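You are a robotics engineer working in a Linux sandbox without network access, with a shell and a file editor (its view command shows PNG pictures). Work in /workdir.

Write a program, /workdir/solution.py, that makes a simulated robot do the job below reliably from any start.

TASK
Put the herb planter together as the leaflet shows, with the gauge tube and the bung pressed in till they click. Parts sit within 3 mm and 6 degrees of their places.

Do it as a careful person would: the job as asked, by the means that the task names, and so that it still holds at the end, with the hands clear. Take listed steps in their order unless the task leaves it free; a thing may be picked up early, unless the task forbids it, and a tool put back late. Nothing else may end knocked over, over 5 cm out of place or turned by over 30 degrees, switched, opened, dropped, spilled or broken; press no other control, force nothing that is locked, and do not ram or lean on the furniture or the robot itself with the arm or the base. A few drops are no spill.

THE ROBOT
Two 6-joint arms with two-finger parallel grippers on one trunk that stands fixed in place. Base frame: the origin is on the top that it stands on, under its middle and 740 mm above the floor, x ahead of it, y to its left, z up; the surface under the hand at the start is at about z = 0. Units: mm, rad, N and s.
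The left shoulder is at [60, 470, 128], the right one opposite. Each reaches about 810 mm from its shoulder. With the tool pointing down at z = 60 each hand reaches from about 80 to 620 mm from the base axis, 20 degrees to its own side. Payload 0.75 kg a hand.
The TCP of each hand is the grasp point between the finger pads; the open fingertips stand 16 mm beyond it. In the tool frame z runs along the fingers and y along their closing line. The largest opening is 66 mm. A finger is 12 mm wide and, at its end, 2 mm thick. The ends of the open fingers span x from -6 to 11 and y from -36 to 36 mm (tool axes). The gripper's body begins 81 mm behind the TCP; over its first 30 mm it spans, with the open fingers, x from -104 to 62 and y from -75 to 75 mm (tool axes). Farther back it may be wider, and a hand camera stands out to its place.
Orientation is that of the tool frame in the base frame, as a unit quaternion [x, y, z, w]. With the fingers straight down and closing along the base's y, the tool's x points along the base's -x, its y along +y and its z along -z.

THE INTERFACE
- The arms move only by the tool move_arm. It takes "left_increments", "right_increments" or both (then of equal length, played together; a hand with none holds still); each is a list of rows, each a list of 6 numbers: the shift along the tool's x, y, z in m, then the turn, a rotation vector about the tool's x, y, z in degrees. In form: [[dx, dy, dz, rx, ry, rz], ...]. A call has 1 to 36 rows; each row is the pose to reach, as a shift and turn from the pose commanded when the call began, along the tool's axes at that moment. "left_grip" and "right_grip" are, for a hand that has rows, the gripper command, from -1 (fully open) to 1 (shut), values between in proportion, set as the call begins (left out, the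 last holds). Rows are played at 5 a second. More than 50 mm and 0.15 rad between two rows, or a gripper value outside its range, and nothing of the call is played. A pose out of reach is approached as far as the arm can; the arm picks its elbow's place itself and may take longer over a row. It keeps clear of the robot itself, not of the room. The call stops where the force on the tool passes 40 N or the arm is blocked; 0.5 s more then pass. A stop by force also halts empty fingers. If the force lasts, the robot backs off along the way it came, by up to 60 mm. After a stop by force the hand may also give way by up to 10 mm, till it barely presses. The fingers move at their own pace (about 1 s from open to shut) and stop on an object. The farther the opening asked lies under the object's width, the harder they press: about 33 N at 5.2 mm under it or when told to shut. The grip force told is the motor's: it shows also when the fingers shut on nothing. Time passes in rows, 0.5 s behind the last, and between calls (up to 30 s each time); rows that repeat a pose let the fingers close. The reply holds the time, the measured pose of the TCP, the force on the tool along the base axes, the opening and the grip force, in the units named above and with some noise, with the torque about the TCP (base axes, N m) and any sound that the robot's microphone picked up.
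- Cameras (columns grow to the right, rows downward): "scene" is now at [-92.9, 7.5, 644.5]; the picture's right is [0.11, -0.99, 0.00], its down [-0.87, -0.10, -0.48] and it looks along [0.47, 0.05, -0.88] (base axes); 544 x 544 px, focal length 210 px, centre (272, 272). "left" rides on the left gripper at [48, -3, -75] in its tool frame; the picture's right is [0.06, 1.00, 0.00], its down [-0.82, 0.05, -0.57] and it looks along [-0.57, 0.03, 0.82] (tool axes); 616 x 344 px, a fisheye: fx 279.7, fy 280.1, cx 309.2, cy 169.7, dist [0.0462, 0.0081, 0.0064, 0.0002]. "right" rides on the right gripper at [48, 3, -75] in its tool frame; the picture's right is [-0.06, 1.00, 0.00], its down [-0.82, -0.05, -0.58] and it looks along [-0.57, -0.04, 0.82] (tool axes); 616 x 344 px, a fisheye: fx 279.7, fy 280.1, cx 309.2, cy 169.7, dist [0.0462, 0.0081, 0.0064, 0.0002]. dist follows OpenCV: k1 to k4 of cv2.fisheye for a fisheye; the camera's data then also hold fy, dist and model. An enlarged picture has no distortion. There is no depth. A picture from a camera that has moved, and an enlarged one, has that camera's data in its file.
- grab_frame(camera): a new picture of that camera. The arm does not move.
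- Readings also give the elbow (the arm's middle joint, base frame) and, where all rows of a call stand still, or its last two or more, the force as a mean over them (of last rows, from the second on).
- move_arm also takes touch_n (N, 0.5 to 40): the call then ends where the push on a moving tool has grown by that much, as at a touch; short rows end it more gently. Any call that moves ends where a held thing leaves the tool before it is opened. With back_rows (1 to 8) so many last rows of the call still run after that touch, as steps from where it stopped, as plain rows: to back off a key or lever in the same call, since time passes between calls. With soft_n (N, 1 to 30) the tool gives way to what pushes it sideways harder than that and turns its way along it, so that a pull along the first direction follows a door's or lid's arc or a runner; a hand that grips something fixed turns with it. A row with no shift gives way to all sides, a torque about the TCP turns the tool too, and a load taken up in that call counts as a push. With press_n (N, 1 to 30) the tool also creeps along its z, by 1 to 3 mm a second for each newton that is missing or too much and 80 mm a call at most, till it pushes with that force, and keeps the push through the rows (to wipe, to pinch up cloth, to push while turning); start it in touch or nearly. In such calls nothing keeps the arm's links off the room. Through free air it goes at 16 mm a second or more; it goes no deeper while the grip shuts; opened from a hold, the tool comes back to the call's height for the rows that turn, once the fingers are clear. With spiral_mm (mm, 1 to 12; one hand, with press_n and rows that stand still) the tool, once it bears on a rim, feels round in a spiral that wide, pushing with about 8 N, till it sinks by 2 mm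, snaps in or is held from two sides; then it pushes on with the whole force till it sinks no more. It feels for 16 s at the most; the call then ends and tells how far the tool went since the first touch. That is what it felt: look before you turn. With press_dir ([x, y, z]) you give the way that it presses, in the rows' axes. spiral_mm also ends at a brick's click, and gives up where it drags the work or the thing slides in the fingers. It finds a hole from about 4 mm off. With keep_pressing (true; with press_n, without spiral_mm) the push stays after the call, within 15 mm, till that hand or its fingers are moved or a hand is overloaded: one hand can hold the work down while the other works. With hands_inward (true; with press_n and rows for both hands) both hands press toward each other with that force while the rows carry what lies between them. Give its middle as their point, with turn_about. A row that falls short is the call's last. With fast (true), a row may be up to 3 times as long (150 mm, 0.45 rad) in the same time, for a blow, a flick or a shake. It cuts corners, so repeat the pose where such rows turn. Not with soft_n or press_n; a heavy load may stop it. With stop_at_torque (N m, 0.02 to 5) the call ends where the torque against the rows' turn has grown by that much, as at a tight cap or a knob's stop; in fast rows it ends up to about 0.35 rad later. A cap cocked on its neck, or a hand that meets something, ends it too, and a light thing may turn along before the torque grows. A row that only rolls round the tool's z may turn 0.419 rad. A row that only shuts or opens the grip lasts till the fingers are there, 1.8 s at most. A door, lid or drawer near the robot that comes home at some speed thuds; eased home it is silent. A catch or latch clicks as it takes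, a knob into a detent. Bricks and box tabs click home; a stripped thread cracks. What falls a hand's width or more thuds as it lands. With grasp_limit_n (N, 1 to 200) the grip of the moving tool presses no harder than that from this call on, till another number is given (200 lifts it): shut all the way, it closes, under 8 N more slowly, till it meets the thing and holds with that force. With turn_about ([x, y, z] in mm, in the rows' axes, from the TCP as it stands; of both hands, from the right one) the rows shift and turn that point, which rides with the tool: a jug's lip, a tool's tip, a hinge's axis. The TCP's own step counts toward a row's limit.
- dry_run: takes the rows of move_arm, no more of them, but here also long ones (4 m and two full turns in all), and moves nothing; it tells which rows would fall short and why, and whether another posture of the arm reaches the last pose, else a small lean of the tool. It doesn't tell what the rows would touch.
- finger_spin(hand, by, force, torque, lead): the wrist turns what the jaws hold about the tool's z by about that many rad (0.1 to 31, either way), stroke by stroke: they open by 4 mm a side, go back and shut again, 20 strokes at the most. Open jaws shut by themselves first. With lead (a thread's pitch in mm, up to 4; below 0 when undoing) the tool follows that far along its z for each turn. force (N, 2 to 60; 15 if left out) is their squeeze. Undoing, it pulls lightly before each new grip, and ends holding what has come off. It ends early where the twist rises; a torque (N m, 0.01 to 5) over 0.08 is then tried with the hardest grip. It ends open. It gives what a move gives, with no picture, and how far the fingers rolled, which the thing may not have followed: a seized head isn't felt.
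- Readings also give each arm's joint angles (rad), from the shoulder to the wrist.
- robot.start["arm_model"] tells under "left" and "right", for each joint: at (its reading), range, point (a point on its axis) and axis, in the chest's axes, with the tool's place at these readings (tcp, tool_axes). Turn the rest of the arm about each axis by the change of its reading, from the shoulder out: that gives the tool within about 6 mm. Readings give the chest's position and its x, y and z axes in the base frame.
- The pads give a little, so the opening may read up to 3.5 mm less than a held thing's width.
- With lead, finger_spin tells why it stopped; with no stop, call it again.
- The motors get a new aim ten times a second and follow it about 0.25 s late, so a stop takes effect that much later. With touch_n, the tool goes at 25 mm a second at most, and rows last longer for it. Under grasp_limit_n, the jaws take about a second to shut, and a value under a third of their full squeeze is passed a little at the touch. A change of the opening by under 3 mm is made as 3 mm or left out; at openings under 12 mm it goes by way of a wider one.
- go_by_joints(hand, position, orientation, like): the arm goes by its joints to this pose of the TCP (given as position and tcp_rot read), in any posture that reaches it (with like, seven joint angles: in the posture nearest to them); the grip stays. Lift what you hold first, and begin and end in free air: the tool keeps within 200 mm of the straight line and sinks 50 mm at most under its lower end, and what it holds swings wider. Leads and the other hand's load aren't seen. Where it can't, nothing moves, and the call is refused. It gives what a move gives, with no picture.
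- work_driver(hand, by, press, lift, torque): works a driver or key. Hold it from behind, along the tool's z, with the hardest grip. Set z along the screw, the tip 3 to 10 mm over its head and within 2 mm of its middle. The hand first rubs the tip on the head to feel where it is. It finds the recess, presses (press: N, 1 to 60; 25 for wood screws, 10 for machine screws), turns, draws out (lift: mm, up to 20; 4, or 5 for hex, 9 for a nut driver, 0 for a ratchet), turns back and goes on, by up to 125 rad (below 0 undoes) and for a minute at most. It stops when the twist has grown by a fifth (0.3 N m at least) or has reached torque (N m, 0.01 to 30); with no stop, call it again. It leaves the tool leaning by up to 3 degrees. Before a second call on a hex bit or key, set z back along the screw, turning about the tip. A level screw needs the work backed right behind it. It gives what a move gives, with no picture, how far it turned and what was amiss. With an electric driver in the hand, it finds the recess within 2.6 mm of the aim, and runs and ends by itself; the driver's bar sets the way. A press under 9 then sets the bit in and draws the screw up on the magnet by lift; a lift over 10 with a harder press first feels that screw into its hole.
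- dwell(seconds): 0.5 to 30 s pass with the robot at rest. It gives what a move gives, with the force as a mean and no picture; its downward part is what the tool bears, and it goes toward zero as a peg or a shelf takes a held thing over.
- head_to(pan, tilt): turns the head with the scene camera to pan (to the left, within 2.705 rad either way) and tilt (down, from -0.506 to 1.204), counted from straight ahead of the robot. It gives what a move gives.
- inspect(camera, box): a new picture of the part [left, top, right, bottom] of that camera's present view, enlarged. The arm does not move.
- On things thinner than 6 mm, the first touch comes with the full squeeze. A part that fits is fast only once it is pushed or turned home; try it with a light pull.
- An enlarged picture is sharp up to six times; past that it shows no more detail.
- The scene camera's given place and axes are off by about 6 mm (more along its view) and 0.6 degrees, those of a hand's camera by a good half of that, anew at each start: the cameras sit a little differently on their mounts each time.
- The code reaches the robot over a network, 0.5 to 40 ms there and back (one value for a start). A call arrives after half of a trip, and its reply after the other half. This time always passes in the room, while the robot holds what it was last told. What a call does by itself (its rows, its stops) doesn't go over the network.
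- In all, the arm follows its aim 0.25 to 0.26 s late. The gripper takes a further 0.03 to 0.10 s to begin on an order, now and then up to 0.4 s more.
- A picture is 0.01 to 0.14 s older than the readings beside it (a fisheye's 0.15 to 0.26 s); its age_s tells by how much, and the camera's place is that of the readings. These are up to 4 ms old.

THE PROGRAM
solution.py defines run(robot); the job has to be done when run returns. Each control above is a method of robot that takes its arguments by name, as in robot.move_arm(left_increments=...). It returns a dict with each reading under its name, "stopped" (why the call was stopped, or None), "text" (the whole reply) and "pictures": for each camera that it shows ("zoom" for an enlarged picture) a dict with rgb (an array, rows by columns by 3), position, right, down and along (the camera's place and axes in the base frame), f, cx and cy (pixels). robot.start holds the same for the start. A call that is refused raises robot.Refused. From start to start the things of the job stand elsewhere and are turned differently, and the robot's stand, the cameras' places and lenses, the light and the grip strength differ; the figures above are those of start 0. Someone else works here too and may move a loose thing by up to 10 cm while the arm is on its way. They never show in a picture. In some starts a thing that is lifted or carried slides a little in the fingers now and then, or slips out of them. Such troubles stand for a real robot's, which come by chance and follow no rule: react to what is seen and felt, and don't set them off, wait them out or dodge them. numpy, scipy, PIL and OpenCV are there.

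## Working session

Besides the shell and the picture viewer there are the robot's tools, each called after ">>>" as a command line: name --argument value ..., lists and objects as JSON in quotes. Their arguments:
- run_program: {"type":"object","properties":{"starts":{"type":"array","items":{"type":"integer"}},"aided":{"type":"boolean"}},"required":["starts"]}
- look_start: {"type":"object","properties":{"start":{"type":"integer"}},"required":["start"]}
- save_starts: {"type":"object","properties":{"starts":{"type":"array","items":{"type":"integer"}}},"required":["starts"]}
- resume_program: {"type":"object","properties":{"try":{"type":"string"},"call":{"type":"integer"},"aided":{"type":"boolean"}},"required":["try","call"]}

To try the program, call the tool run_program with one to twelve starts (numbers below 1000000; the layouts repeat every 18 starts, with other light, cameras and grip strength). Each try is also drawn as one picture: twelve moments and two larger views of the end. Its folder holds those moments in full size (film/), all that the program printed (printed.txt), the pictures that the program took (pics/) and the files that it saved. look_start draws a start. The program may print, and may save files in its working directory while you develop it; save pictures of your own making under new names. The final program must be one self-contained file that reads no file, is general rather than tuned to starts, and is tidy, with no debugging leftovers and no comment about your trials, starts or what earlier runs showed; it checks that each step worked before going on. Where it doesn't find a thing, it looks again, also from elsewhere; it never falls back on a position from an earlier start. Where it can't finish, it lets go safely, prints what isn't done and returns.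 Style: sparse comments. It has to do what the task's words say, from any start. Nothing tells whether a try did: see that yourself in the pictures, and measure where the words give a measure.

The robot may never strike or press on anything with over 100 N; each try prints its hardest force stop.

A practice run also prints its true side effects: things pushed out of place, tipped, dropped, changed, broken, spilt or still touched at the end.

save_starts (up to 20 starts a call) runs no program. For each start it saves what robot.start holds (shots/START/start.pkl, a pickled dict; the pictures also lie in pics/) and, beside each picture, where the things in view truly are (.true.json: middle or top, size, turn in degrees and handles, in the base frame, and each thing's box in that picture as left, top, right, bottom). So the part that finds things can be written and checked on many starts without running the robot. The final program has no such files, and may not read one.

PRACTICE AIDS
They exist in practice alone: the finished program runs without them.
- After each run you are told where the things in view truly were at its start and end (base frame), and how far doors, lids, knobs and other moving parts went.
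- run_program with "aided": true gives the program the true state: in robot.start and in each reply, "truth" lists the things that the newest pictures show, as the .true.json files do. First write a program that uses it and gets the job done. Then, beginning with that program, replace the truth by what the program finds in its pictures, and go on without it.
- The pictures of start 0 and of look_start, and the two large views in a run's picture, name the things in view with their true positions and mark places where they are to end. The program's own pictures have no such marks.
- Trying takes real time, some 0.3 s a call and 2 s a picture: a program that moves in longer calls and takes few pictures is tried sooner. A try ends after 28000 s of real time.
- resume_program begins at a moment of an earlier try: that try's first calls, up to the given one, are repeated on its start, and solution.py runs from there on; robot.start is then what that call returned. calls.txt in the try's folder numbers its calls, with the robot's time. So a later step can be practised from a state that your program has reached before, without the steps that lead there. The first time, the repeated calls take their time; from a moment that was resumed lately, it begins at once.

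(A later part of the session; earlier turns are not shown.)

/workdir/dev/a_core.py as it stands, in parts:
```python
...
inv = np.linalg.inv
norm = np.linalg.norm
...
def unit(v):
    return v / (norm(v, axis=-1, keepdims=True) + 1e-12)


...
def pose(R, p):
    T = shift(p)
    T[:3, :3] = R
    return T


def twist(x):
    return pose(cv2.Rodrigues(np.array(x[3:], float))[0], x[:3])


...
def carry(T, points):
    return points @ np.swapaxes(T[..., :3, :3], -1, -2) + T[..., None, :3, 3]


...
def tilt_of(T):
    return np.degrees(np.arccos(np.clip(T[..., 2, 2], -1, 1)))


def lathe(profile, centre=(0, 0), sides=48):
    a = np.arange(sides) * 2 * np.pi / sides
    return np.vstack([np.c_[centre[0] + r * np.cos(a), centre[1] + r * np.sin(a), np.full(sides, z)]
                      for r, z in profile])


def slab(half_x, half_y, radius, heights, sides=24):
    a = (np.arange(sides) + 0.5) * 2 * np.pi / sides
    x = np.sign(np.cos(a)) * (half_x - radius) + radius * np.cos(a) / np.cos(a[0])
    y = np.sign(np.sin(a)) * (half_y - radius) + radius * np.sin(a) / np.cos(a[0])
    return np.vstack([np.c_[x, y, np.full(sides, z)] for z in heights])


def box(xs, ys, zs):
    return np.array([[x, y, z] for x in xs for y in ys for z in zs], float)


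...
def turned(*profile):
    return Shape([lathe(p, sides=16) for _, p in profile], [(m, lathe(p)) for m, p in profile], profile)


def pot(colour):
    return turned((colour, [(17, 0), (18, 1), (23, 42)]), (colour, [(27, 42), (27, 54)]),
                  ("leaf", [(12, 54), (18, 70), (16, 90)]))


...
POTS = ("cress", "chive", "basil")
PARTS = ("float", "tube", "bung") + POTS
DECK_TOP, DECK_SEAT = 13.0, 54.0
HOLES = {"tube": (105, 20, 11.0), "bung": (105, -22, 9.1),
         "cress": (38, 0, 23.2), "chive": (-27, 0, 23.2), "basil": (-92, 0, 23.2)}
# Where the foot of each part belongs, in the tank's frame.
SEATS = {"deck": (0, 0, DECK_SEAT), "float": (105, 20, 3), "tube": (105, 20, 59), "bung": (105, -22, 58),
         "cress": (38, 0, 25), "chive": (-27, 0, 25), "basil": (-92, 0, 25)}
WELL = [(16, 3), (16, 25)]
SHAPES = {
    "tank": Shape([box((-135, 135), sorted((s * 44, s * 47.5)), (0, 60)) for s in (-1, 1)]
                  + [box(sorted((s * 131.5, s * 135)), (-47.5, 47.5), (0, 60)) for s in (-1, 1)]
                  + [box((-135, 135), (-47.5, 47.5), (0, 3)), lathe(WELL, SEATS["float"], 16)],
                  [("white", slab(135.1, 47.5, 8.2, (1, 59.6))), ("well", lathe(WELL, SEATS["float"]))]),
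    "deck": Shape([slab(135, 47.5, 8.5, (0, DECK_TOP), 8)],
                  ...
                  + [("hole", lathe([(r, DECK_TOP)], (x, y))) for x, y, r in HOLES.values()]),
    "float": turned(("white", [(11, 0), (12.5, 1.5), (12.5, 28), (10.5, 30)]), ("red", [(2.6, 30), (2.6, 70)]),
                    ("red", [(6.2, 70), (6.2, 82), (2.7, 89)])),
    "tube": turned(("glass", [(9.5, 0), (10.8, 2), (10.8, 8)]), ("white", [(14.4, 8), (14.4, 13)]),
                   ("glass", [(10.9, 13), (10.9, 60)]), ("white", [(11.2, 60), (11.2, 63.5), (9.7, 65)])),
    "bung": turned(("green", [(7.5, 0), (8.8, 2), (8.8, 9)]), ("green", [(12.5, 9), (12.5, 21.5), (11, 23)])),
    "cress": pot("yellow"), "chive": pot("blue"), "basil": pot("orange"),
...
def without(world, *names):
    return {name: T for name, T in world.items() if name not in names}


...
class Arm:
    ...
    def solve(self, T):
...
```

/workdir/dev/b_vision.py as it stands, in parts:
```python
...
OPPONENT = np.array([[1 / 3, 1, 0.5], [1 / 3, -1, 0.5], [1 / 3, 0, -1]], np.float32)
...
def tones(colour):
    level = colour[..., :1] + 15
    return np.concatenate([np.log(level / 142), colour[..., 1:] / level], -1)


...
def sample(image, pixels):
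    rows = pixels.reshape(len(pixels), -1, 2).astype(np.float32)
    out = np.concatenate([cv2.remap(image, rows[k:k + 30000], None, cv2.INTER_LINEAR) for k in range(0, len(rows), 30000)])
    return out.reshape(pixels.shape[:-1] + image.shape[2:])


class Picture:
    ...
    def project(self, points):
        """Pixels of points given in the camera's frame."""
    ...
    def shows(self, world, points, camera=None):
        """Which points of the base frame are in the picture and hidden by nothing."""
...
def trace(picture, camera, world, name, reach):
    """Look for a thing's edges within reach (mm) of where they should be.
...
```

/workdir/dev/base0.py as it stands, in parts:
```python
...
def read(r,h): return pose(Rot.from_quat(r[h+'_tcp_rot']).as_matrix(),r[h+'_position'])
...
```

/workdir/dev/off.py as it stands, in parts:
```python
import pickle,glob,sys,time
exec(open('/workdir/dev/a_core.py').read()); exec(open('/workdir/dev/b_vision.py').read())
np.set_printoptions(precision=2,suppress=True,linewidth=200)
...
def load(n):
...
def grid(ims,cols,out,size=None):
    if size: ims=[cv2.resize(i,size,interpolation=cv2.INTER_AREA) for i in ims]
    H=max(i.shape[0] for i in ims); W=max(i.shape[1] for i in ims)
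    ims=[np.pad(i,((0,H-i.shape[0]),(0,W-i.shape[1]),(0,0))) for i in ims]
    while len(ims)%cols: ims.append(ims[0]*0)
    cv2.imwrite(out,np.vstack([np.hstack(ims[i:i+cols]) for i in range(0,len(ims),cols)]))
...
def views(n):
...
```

View /workdir/tmp/a.png

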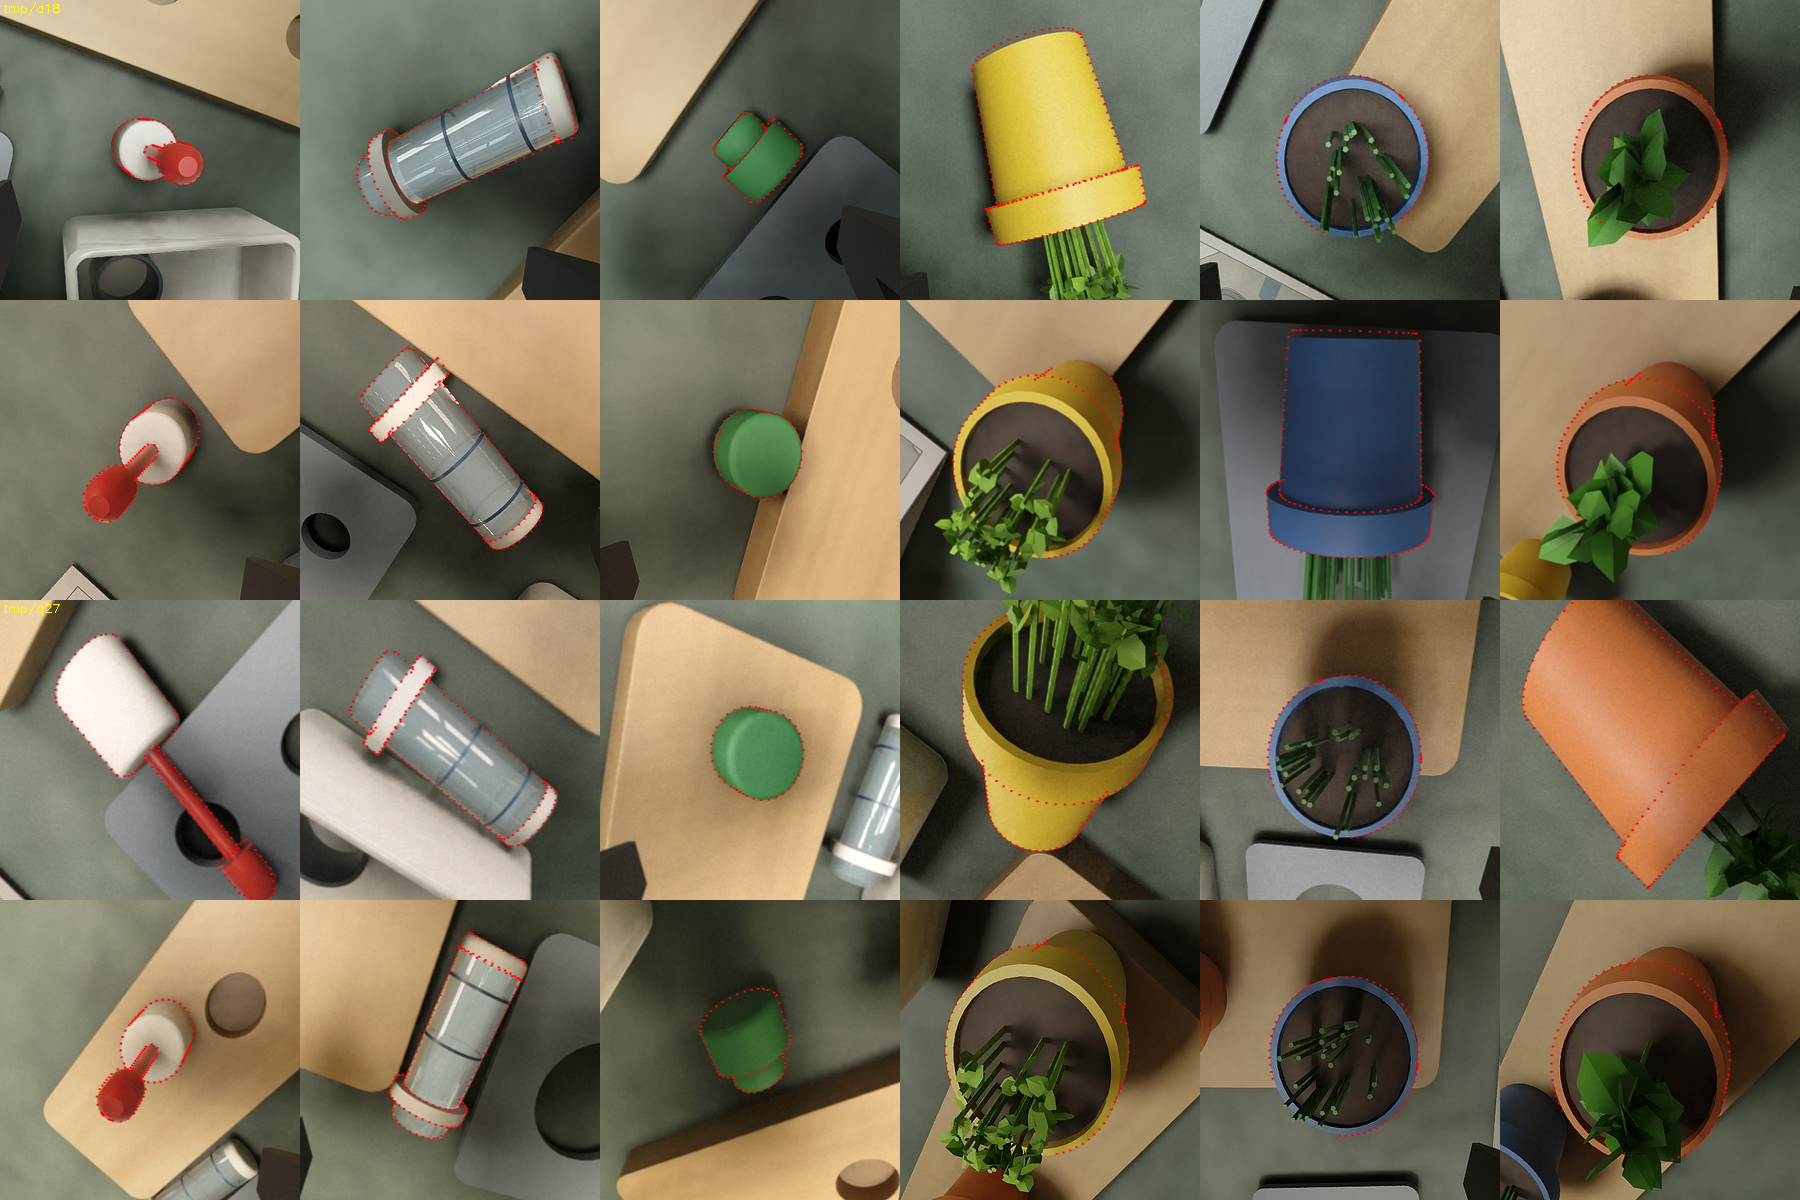

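```bash
cd /workdir && cat > dev/s10.py <<'E'
exec(open('/workdir/dev/off.py').read())
W={**pickle.load(open('tmp/w18.pkl','rb')),**pickle.load(open('tmp/w27.pkl','rb'))}
D={}
for n in range(18,36):
    sc,hp,_,tr=views(n)
    for p in [sc]+hp: p.rgb=np.broadcast_to(np.uint8(0),p.rgb.shape)
    D[n]=[sc]+hp
groups={'float':['float'],'tube':['tube'],'bung':['bung'],'pot':POTS}
for gname,ks in groups.items():
    prof=[np.array(p,float) for m,p in SHAPES[ks[0]].profile]
    if gname=='pot': prof[0]=np.array([(17.5,0),(23,43.)])
    for it in range(5):
        for k in ks: SHAPES[k]=turned(*[(m,[tuple(v) for v in p]) for (m,_),p in zip(SHAPES[k].profile,prof)])
        idx=np.r_[0,np.cumsum([2*len(p) for p in prof])]; N=idx[-1]; H=np.zeros((N,N)); b=np.zeros(N); back=[]; allr=[]
        for n,ps in D.items():
            for k in ks:
                if (n,k) in((24,'float'),(27,'chive')): continue
                rows=[];ms=[];ws=[]
                for p in ps:
                    f=trace(p,p.pose,W[n],k,[2,1.5,1,1,.8][it]*(1.5 if gname=='pot' else 1))
                    if f is None: continue
                    P,mv,miss,cl,wd,fc=f; J=np.zeros((len(P),N)); nr=(mv[:,:2]*unit(P[:,:2])).sum(1); nz=mv[:,2]
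                    for fi,pr in enumerate(prof):
                        for v in range(len(pr)):
                            w=np.interp(P[:,2],pr[:,1],np.eye(len(pr))[v])*(fc==fi); J[:,idx[fi]+2*v]=w*nr; J[:,idx[fi]+2*v+1]=w*nz
                    g=norm(mv[:,:3],axis=1); rows.append(np.c_[mv[:,:5],J]); ms.append(miss); ws.append(cl/(1+(3*miss/wd)**2)/(0.5**2+(0.15*g)**2)*(1 if getattr(p,'kind','')==k else .3)); allr.append((miss/g)[cl>.3])
                R=np.vstack(rows); m=np.hstack(ms); w=np.hstack(ws); h=(R.T*w)@R; g=R.T@(w*m); h[:5,:5]+=np.diag([1,1,1,400,400]); K=inv(h[:5,:5])
                H+=h[5:,5:]-h[5:,:5]@K@h[:5,5:]; b+=g[5:]-h[5:,:5]@K@g[:5]; back.append((n,k,K,g[:5],h[:5,5:]))
        pri=np.full(N,60.); pri[1]=1e6; dx=np.linalg.solve(H+np.diag(pri),b)
        for n,k,K,g,h in back: W[n][k]=W[n][k]@twist([*(K@(g-h@dx)),0])
        prof=[p+dx[i:j].reshape(-1,2) for p,i,j in zip(prof,idx,idx[1:])]
    print(gname,[p.round(2).tolist() for p in prof],'res mm',np.median(abs(np.hstack(allr))).round(2))
    for k in ks: print('  foot z',np.array([W[n][k][2,3] for n in W if tilt_of(W[n][k])<20]))
pickle.dump(W,open('tmp/w2.pkl','wb'))
# flat things: mean outward miss by face
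for k in ('tank','deck','gauge board','seedling board'):
    acc={}
    for n,ps in D.items():
        for p in ps[1:]:
            f=trace(p,p.pose,W[n],k,1.5)
            if f is None: continue
            P,mv,miss,cl,wd,fc=f
            for i in np.unique(fc): s=(fc==i)&(cl>.3); acc.setdefault(i,[]).append(np.c_[P,mv[:,:3],miss][s])
    for i,v in acc.items():
        v=np.vstack(v); P=v[:,:3]; c=(SHAPES[k].faces[i][1].min(0)+SHAPES[k].faces[i][1].max(0))/2; e=P-c; g=v[:,3:6]
        if i==0: hi=P[:,2]>c[2]-1e-6; J=np.c_[g[:,0]*np.sign(e[:,0])*hi,g[:,1]*np.sign(e[:,1])*hi,g[:,2]*hi,g[:,0]*np.sign(e[:,0])*~hi,g[:,1]*np.sign(e[:,1])*~hi,g[:,2]*~hi]
        else: J=np.c_[g,(g[:,:2]*unit(e[:,:2])).sum(1)]
        print(k,i,c,least_squares(lambda x:np.r_[J@x-v[:,6],x],np.zeros(J.shape[1]),loss='cauchy',f_scale=.7).x)
E
python3 dev/s10.py
```

```text
float [[[11.08, -0.0], [12.48, 2.06], [12.38, 28.37], [11.06, 29.88]], [[2.26, 29.99], [2.46, 70.04]], [[5.83, 71.82], [5.91, 83.5], [3.24, 88.5]]] res mm 0.22
  foot z [ 0.54  0.68 18.63 18.09  0.79 19.18 18.92 18.5  18.27  1.37 18.65]
tube [[[9.1, 0.0], [10.97, 1.98], [11.12, 7.92]], [[14.13, 7.98], [14.59, 12.89]], [[11.0, 13.29], [11.16, 59.88]], [[11.14, 60.06], [10.96, 63.54], [10.01, 64.88]]] res mm 0.38
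  foot z [10.37 10.47  9.76 10.49 10.58 11.12 10.45 10.64 10.28]
bung [[[7.5, -0.0], [8.99, 1.91], [8.84, 9.19]], [[12.39, 9.13], [12.42, 21.67], [11.12, 22.85]]] res mm 0.26
  foot z [ 9.73  9.26  0.18 -0.14  8.65  9.32  9.18  8.98 -0.01  8.82]
pot [[[17.93, 0.0], [23.52, 42.93]], [[26.9, 39.9], [27.02, 52.19]], [[12.0, 54.0], [18.0, 70.0], [16.0, 90.0]]] res mm 0.25
  foot z [18.43 18.03 18.29 18.22 17.95 17.93 18.41 18.24 17.97 18.21 17.9  18.3  17.97 18.52 18.61]
  foot z [18.54 18.13 18.37 18.55 17.94 18.12 18.16 18.16 18.41 18.13 18.16]
  foot z [18.26 17.89 18.17 18.08 17.77 17.79 17.15 18.06 17.96 17.66 17.94 18.09 17.7  18.26 18.32]
tank 0 [ 0.   0.  30.3] [-0.1  -0.04  0.02 -0.19 -0.18  2.91]
tank 1 [105.  20.  14.] [0.32 0.28 0.63 0.35]
deck 0 [ 0.  0. 13.] [0.09 0.03 0.11 0.   0.   0.  ]
deck 1 [105.  20.  13.] [-0.03 -0.01  0.06  0.06]
deck 2 [105. -22.  13.] [-0.04 -0.01  0.1  -0.03]
deck 3 [38.  0. 13.] [-0.03 -0.01  0.    0.09]
deck 4 [-27.   0.  13.] [ 0.   -0.    0.    0.08]
deck 5 [-92.   0.  13.] [-0.01  0.02  0.    0.08]
gauge board 0 [ 0.  0. 18.] [ 0.   -0.14 -0.04  0.    0.    0.  ]
seedling board 0 [ 0.  0. 18.] [ 0.07 -0.06 -0.04  0.    0.    0.  ]
```

```bash
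cd /workdir && python3 - <<'E'
s=open('dev/a_core.py').read()
s=s.replace("""    return turned((colour, [(17, 0), (18, 1), (23, 42)]), (colour, [(27, 42), (27, 54)]),
                  ("leaf", [(12, 54), (18, 70), (16, 90)]))""","""    shape = turned((colour, [(18, 0), (23.2, 40)]), (colour, [(27, 40), (27, 52.2)]),
                   ("leaf", [(12, 52.2), (18, 70), (16, 90)]))
    shape.faces.append(("hole", lathe([(23.8, 52.2)])))
    return shape""")
s=s.replace("""turned(("white", [(11, 0), (12.5, 1.5), (12.5, 28), (10.5, 30)]), ("red", [(2.6, 30), (2.6, 70)]),
                    ("red", [(6.2, 70), (6.2, 82), (2.7, 89)]))""","""turned(("white", [(11, 0), (12.45, 2.2), (12.45, 28.8), (11, 30.4)]), ("red", [(2.4, 30.4), (2.4, 72.2)]),
                    ("red", [(5.9, 72.2), (5.9, 84), (3.2, 89)]))""")
s=s.replace("""turned(("glass", [(9.5, 0), (10.8, 2), (10.8, 8)]), ("white", [(14.4, 8), (14.4, 13)]),
                   ("glass", [(10.9, 13), (10.9, 60)]), ("white", [(11.2, 60), (11.2, 63.5), (9.7, 65)]))""","""turned(("glass", [(9.2, 0), (11, 2), (11, 8.2)]), ("white", [(14.4, 8.2), (14.4, 13.2)]),
                   ("glass", [(11, 13.2), (11, 60.2)]), ("white", [(11.1, 60.2), (11.1, 63.7), (10, 65.1)]))""")
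s=s.replace("""[(7.5, 0), (8.8, 2), (8.8, 9)]), ("green", [(12.5, 9), (12.5, 21.5), (11, 23)]))""","""[(7.5, 0), (8.9, 2), (8.9, 9.1)]), ("green", [(12.4, 9.1), (12.4, 21.7), (11.1, 22.9)]))""")
s=s.replace("slab(135.1, 47.5, 8.2, (1, 59.6))","slab(135, 47.4, 8.2, (3.7, 59.6))").replace("WELL = [(16, 3), (16, 25)]","WELL = [(16.3, 3), (16.3, 25.5)]")
s=s.replace('"tube": (105, 20, 11.0), "bung": (105, -22, 9.1)','"tube": (105, 20, 11.05), "bung": (105, -22, 9.05)').replace("23.2), \"chive\": (-27, 0, 23.2), \"basil\": (-92, 0, 23.2)","23.3), \"chive\": (-27, 0, 23.3), \"basil\": (-92, 0, 23.3)").replace("0, 25), \"chive\": (-27, 0, 25), \"basil\": (-92, 0, 25)","0, 27), \"chive\": (-27, 0, 27), \"basil\": (-92, 0, 27)")
open('dev/a_core.py','w').write(s)
E
cat > dev/s11.py <<'E'
exec(open('/workdir/dev/off.py').read())
W=pickle.load(open('tmp/w2.pkl','rb')); rng=np.random.default_rng(0); S={}; hole=[]
def add(m,pic,world,P,N=None):
    if N is not None: P=P[(unit(pic.pose[:3,3]-P)*N).sum(1)>0.35]
    P=P[norm(P-pic.pose[:3,3],axis=1)<(1000 if pic.jaws is None else 330)]
    if len(P): P=P[pic.shows(world,P)]
    if len(P): S.setdefault(m,[]).append(np.c_[tones(sample(pic.colour,pic.project(carry(inv(pic.pose),P)))),np.full(len(P),pic.jaws is None)])
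for n in range(18,36):
    sc,hp,_,tr=views(n); world=W[n]; world['stand']=np.eye(4)
    for pic in [sc]+hp:
        k3=3 if pic is sc else 1
        add('mat',pic,world,np.c_[rng.uniform(50,450,600),rng.uniform(-340,340,600),np.full(600,0.)])
        P=np.c_[rng.uniform(-130,130,100*k3),rng.uniform(-44,44,100*k3),np.full(100*k3,13.)]
        add('deck',pic,world,carry(world['deck'],P[np.all([np.hypot(P[:,0]-x,P[:,1]-y)>r+3 for x,y,r in HOLES.values()],0)]))
        P=np.c_[rng.uniform(-130,130,200),rng.choice([-47.5,-44,44,47.5],200),rng.uniform(5,55,200)]; P=np.r_[P,np.c_[rng.uniform(-130,70,100),rng.uniform(-40,40,100),np.full(100,3.)]]
        add('tank',pic,world,carry(world['tank'],P))
        a=rng.uniform(0,6.3,40); N=np.c_[np.cos(a),np.sin(a),0*a]; add('well',pic,world,carry(world['tank'],N*16.3+np.c_[0*a+105,0*a+20,rng.uniform(6,23,40)]),N@world['tank'][:3,:3].T)
        for b,h in(('seedling board',(38,105)),('gauge board',(33,92))):
            P=np.c_[rng.uniform(-h[0],h[0],60),rng.uniform(-h[1],h[1],60),np.full(60,18.)]; add('wood',pic,world,carry(world[b],P[abs(P[:,0])>14]))
        for k in PARTS:
            if (n,k) in((24,'float'),(27,'chive')): continue
            for m,pr in SHAPES[k].profile:
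                c=40*k3; pr=np.array(pr,float); z=rng.uniform(pr[0,1]+1.5,pr[-1,1]-1.5,c); r=np.interp(z,pr[:,1],pr[:,0]); a=rng.uniform(0,6.3,c); N=np.c_[np.cos(a),np.sin(a),0*a]
                if r.max()<3 and getattr(pic,'kind','')!=k: continue
                if m=='leaf': add(m,pic,without(world,k),carry(world[k],np.c_[r*N[:,0]*.4,r*N[:,1]*.4,z.clip(66,80)])); continue
                add(m,pic,world,carry(world[k],np.c_[r*N[:,0],r*N[:,1],z]),N@world[k][:3,:3].T)
            if k in('bung','tube'): add(m,pic,world,carry(world[k],np.c_[N[:10,:2]*6,np.full(10,pr[-1,1])]),world[k][:3,2])
            if k in POTS: add('soil',pic,without(world,k),carry(world[k],np.c_[N[:10,:2]*18,np.full(10,50)]),world[k][:3,2]*.45)
S={m:np.vstack(v) for m,v in S.items()}; pickle.dump(S,open('tmp/cols.pkl','wb'))
col=dict(mat=(0,120,0),deck=(160,90,60),tank=(0,0,0),white=(90,90,90),well=(200,0,200),wood=(60,130,200),green=(0,220,0),yellow=(0,200,220),blue=(255,0,0),orange=(0,110,255),red=(0,0,220),leaf=(120,200,130),glass=(230,200,0),soil=(30,30,110))
ims=[]
for (i,j,ri,rj) in((1,2,(-.8,1.4),(-.7,1.2)),(1,2,(-.2,.3),(-.15,.45)),(2,0,(-.2,.5),(-1.8,.9))):
    im=np.full((640,640,3),255,np.uint8); pts=[(m,p) for m,v in S.items() for p in v[rng.integers(len(v),size=900)]]
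    for q in rng.permutation(len(pts)):
        m,p=pts[q]; cv2.circle(im,(int((p[i]-ri[0])/(ri[1]-ri[0])*640),int(640-(p[j]-rj[0])/(rj[1]-rj[0])*640)),1,col[m],-1)
    ims.append(im)
for q,m in enumerate(col): cv2.putText(ims[0],m,(560,380+18*q),0,.5,col[m],2)
grid(ims,3,'tmp/a.png')
for m,v in S.items(): print(f'{m:7s}',len(v),'hand',np.median(v[v[:,3]==0,:3],0),'scene',np.median(v[v[:,3]==1,:3],0),'p5',np.percentile(v[:,:3],5,0),'p95',np.percentile(v[:,:3],95,0))
E
python3 dev/s11.py
```

```text
mat     22107 hand [-0.09 -0.07  0.09] scene [-0.01 -0.06  0.09] p5 [-0.69 -0.12  0.04] p95 [ 0.14 -0.02  0.16]
deck    13648 hand [ 0.11 -0.06 -0.01] scene [ 0.18 -0.04 -0.03] p5 [-0.19 -0.09 -0.06] p95 [ 0.34 -0.02  0.04]
tank    22599 hand [ 0.28 -0.01  0.08] scene [0.31 0.02 0.11] p5 [-0.29 -0.06 -0.  ] p95 [0.58 0.05 0.17]
well    662 hand [-0.5  -0.01  0.11] scene [-0.39  0.01  0.09] p5 [-0.79 -0.05  0.04] p95 [-0.18  0.03  0.16]
wood    5679 hand [0.23 0.13 0.3 ] scene [0.33 0.14 0.3 ] p5 [-0.25  0.03  0.18] p95 [0.46 0.25 0.45]
white   5326 hand [0.32 0.01 0.07] scene [0.36 0.03 0.09] p5 [-0.35 -0.05 -0.03] p95 [0.64 0.13 0.29]
red     1813 hand [-0.3   0.92  0.57] scene [-0.36  1.09  0.66] p5 [-0.68  0.43  0.27] p95 [0.12 1.27 0.73]
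glass   2634 hand [ 0.08 -0.06  0.01] scene [ 0.11 -0.03  0.04] p5 [-0.19 -0.12 -0.06] p95 [0.39 0.1  0.25]
green   3261 hand [-0.32 -0.45  0.21] scene [-0.3  -0.42  0.21] p5 [-1.22 -0.61  0.15] p95 [ 0.13 -0.23  0.4 ]
yellow  1855 hand [-0.08  0.22  0.85] scene [-0.08  0.22  0.87] p5 [-0.6   0.06  0.5 ] p95 [0.37 0.35 0.95]
leaf    13279 hand [-0.65 -0.37  0.42] scene [-0.57 -0.33  0.5 ] p5 [-1.36 -0.65  0.07] p95 [0.01 0.08 0.72]
soil    1087 hand [-0.65  0.11  0.21] scene [-0.45  0.12  0.21] p5 [-1.29 -0.51  0.15] p95 [-0.16  0.2   0.66]
blue    2993 hand [-0.24 -0.24 -0.37] scene [-0.33 -0.24 -0.39] p5 [-0.98 -0.3  -0.49] p95 [ 0.16 -0.02 -0.05]
orange  2528 hand [-0.32  0.63  0.7 ] scene [-0.34  0.66  0.73] p5 [-0.85  0.4   0.52] p95 [0.16 0.86 0.82]
```

View /workdir/tmp/a.png

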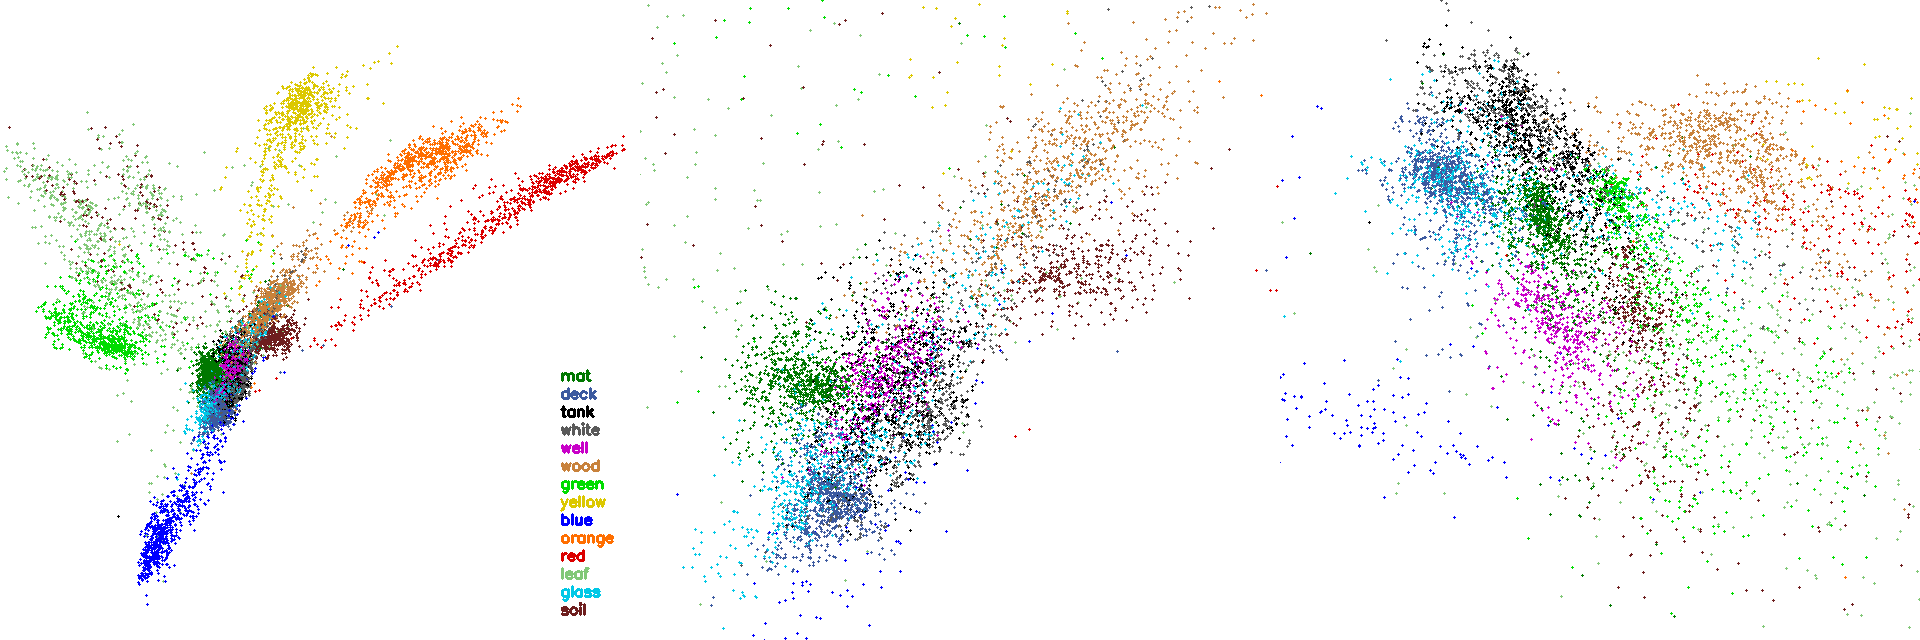

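```bash
cd /workdir && cat > dev/s12.py <<'E'
exec(open('/workdir/dev/off.py').read())
S=pickle.load(open('tmp/cols.pkl','rb')); rng=np.random.default_rng(0)
S['white']=np.r_[S.pop('tank')[::2],S['white']]; S.pop('glass'); S['soil']=S['soil'][S['soil'][:,1]>0]
S['leaf']=S['leaf'][(S['leaf'][:,1]<-0.15)&(S['leaf'][:,2]>0.22)]; S['blue']=S['blue'][S['blue'][:,2]<-0.1]
for m,v in S.items():
    v=np.repeat(v[:,:3],3,0); lv=np.exp(v[:,:1])*142; rgb=np.c_[lv-15,v[:,1:]*lv]@inv(OPPONENT)
    g=np.exp(rng.normal(0,.08,(len(v),1))-(rng.random((len(v),1))<.25)*rng.uniform(0,.5 if m=='white' else .9,(len(v),1))+rng.normal(0,.006,(len(v),3)))
    v=tones((rgb*g)@OPPONENT); w=np.ones(len(v))
    for it in range(20):
        mu=(w@v)/w.sum(); C=((v-mu).T*w)@(v-mu)/len(v); d=np.einsum('ni,ij,nj->n',v-mu,inv(C),v-mu); w=(5+3)/(5+d)
    s=np.sqrt(np.diag(C)); R=C/np.outer(s,s)
    print(f'    "{m}": (({mu[0]:.2f}, {mu[1]:.3f}, {mu[2]:.3f}), ({s[0]:.2f}, {s[1]:.3f}, {s[2]:.3f}), ({R[0,1]:.1f}, {R[0,2]:.1f}, {R[1,2]:.2f})),')
W=pickle.load(open('tmp/w2.pkl','rb'))
for n in (22,27,32):
    d,tr=load(n); sc,hp,_,tr=views(n); out=[]
    for p in hp:
        fl=box(np.arange(0,560,8),np.arange(-600,600,8),[0]); fl=fl[p.shows(W[n],fl)]; c=sample(p.rgb.astype(np.float32),p.project(carry(inv(p.pose),fl)))
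        out.append([*(np.median(c/c[:,1:2],0)[[0,2]]*100),np.percentile(c[:,1],70),len(fl)/10])
    print(np.array(out).T.round().astype(int))
E
python3 dev/s12.py
```

```text
    "mat": ((-0.17, -0.069, 0.090), (0.26, 0.024, 0.025), (0.1, -0.3, 0.09)),
    "deck": ((0.06, -0.050, -0.016), (0.22, 0.020, 0.026), (0.2, -0.2, 0.08)),
    "well": ((-0.54, -0.007, 0.100), (0.23, 0.022, 0.032), (-0.0, -0.3, 0.53)),
    "wood": ((0.17, 0.129, 0.289), (0.25, 0.054, 0.061), (-0.2, -0.3, 0.83)),
    "white": ((0.23, 0.002, 0.081), (0.26, 0.034, 0.055), (-0.1, -0.7, 0.54)),
    "red": ((-0.39, 0.943, 0.570), (0.29, 0.233, 0.130), (-0.4, -0.4, 0.98)),
    "green": ((-0.38, -0.443, 0.212), (0.42, 0.091, 0.060), (0.1, -0.6, -0.27)),
    "yellow": ((-0.21, 0.217, 0.830), (0.32, 0.070, 0.106), (-0.4, -0.1, 0.66)),
    "leaf": ((-0.75, -0.424, 0.497), (0.41, 0.135, 0.137), (0.2, 0.2, -0.41)),
    "soil": ((-0.67, 0.133, 0.189), (0.33, 0.035, 0.028), (0.2, 0.0, 0.32)),
    "blue": ((-0.35, -0.233, -0.375), (0.35, 0.055, 0.081), (-0.4, -0.4, 0.85)),
    "orange": ((-0.42, 0.637, 0.697), (0.33, 0.126, 0.079), (-0.4, -0.2, 0.86)),
[[                  95                   94                   96                   96                   95 -9223372036854775808                   91                   95                   91
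  -9223372036854775808                  101                  101                  100                   99                  101                   99                  100                   99]
 [                  91                   90                   92                   92                   90 -9223372036854775808                   84                   91                   85
  -9223372036854775808                   84                   84                   84                   83                   83                   83                   81                   82]
 [                 168                  149                  161                  188                  164                  146                   99                  117                   93
                   136                  159                  144                  141                  149                  131                  123                  114                  126]
 [                 234                   71                  238                  167                  188                   98                   90                   42                  129
                   137                   89                  132                   91                  171                  143                   71                   26                   52]]
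[[-9223372036854775808                   97                   91                   94                   96                   93                   89                   89                   89
                    95 -9223372036854775808                   98                   96                   96                   96                   95                   95                   95]
 [-9223372036854775808                   92                   87                   90                   91                   90                   86                   86                   86
                    85 -9223372036854775808                   88                   86                   86                   86                   86                   85                   86]
 [                 154                  192                  143                  164                  175                  170                  125                  123                  108
                   161                  215                  196                  197                  165                  159                  163                  150                  161]
 [                 144                  211                  120                   77                  167                  115                  102                   85                   75
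                   212                  172                  196                  258                  114                  161                   42                   41                   42]]
[[                  97 -9223372036854775808                   95 -9223372036854775808                   98                   97                   94                   98                   94
                    91                   90                   92                   92                   91                   91                   92                   92                   91]
 [                  84 -9223372036854775808                   80 -9223372036854775808                   85                   84                   79                   84                   79
                    84                   83                   84                   85                   84                   84                   85                   84                   84]
 [                 140                  117                  110                  113                  154                  130                   96                  120                  111
                   136                  130                  143                  136                  144                  149                  140                  130                  132]
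 [                 138                  134                  134                  164                  192                  125                  161                   59                  124
                   142                  153                  146                  231                  105                  158                   40                  120                   40]]/workdir/dev/s12.py:18: RuntimeWarning: invalid value encountered in divide
  out.append([*(np.median(c/c[:,1:2],0)[[0,2]]*100),np.percentile(c[:,1],70),len(fl)/10])
/workdir/dev/s12.py:19: RuntimeWarning: invalid value encountered in cast
  print(np.array(out).T.round().astype(int))
/workdir/dev/s12.py:18: RuntimeWarning: divide by zero encountered in divide
  out.append([*(np.median(c/c[:,1:2],0)[[0,2]]*100),np.percentile(c[:,1],70),len(fl)/10])
```

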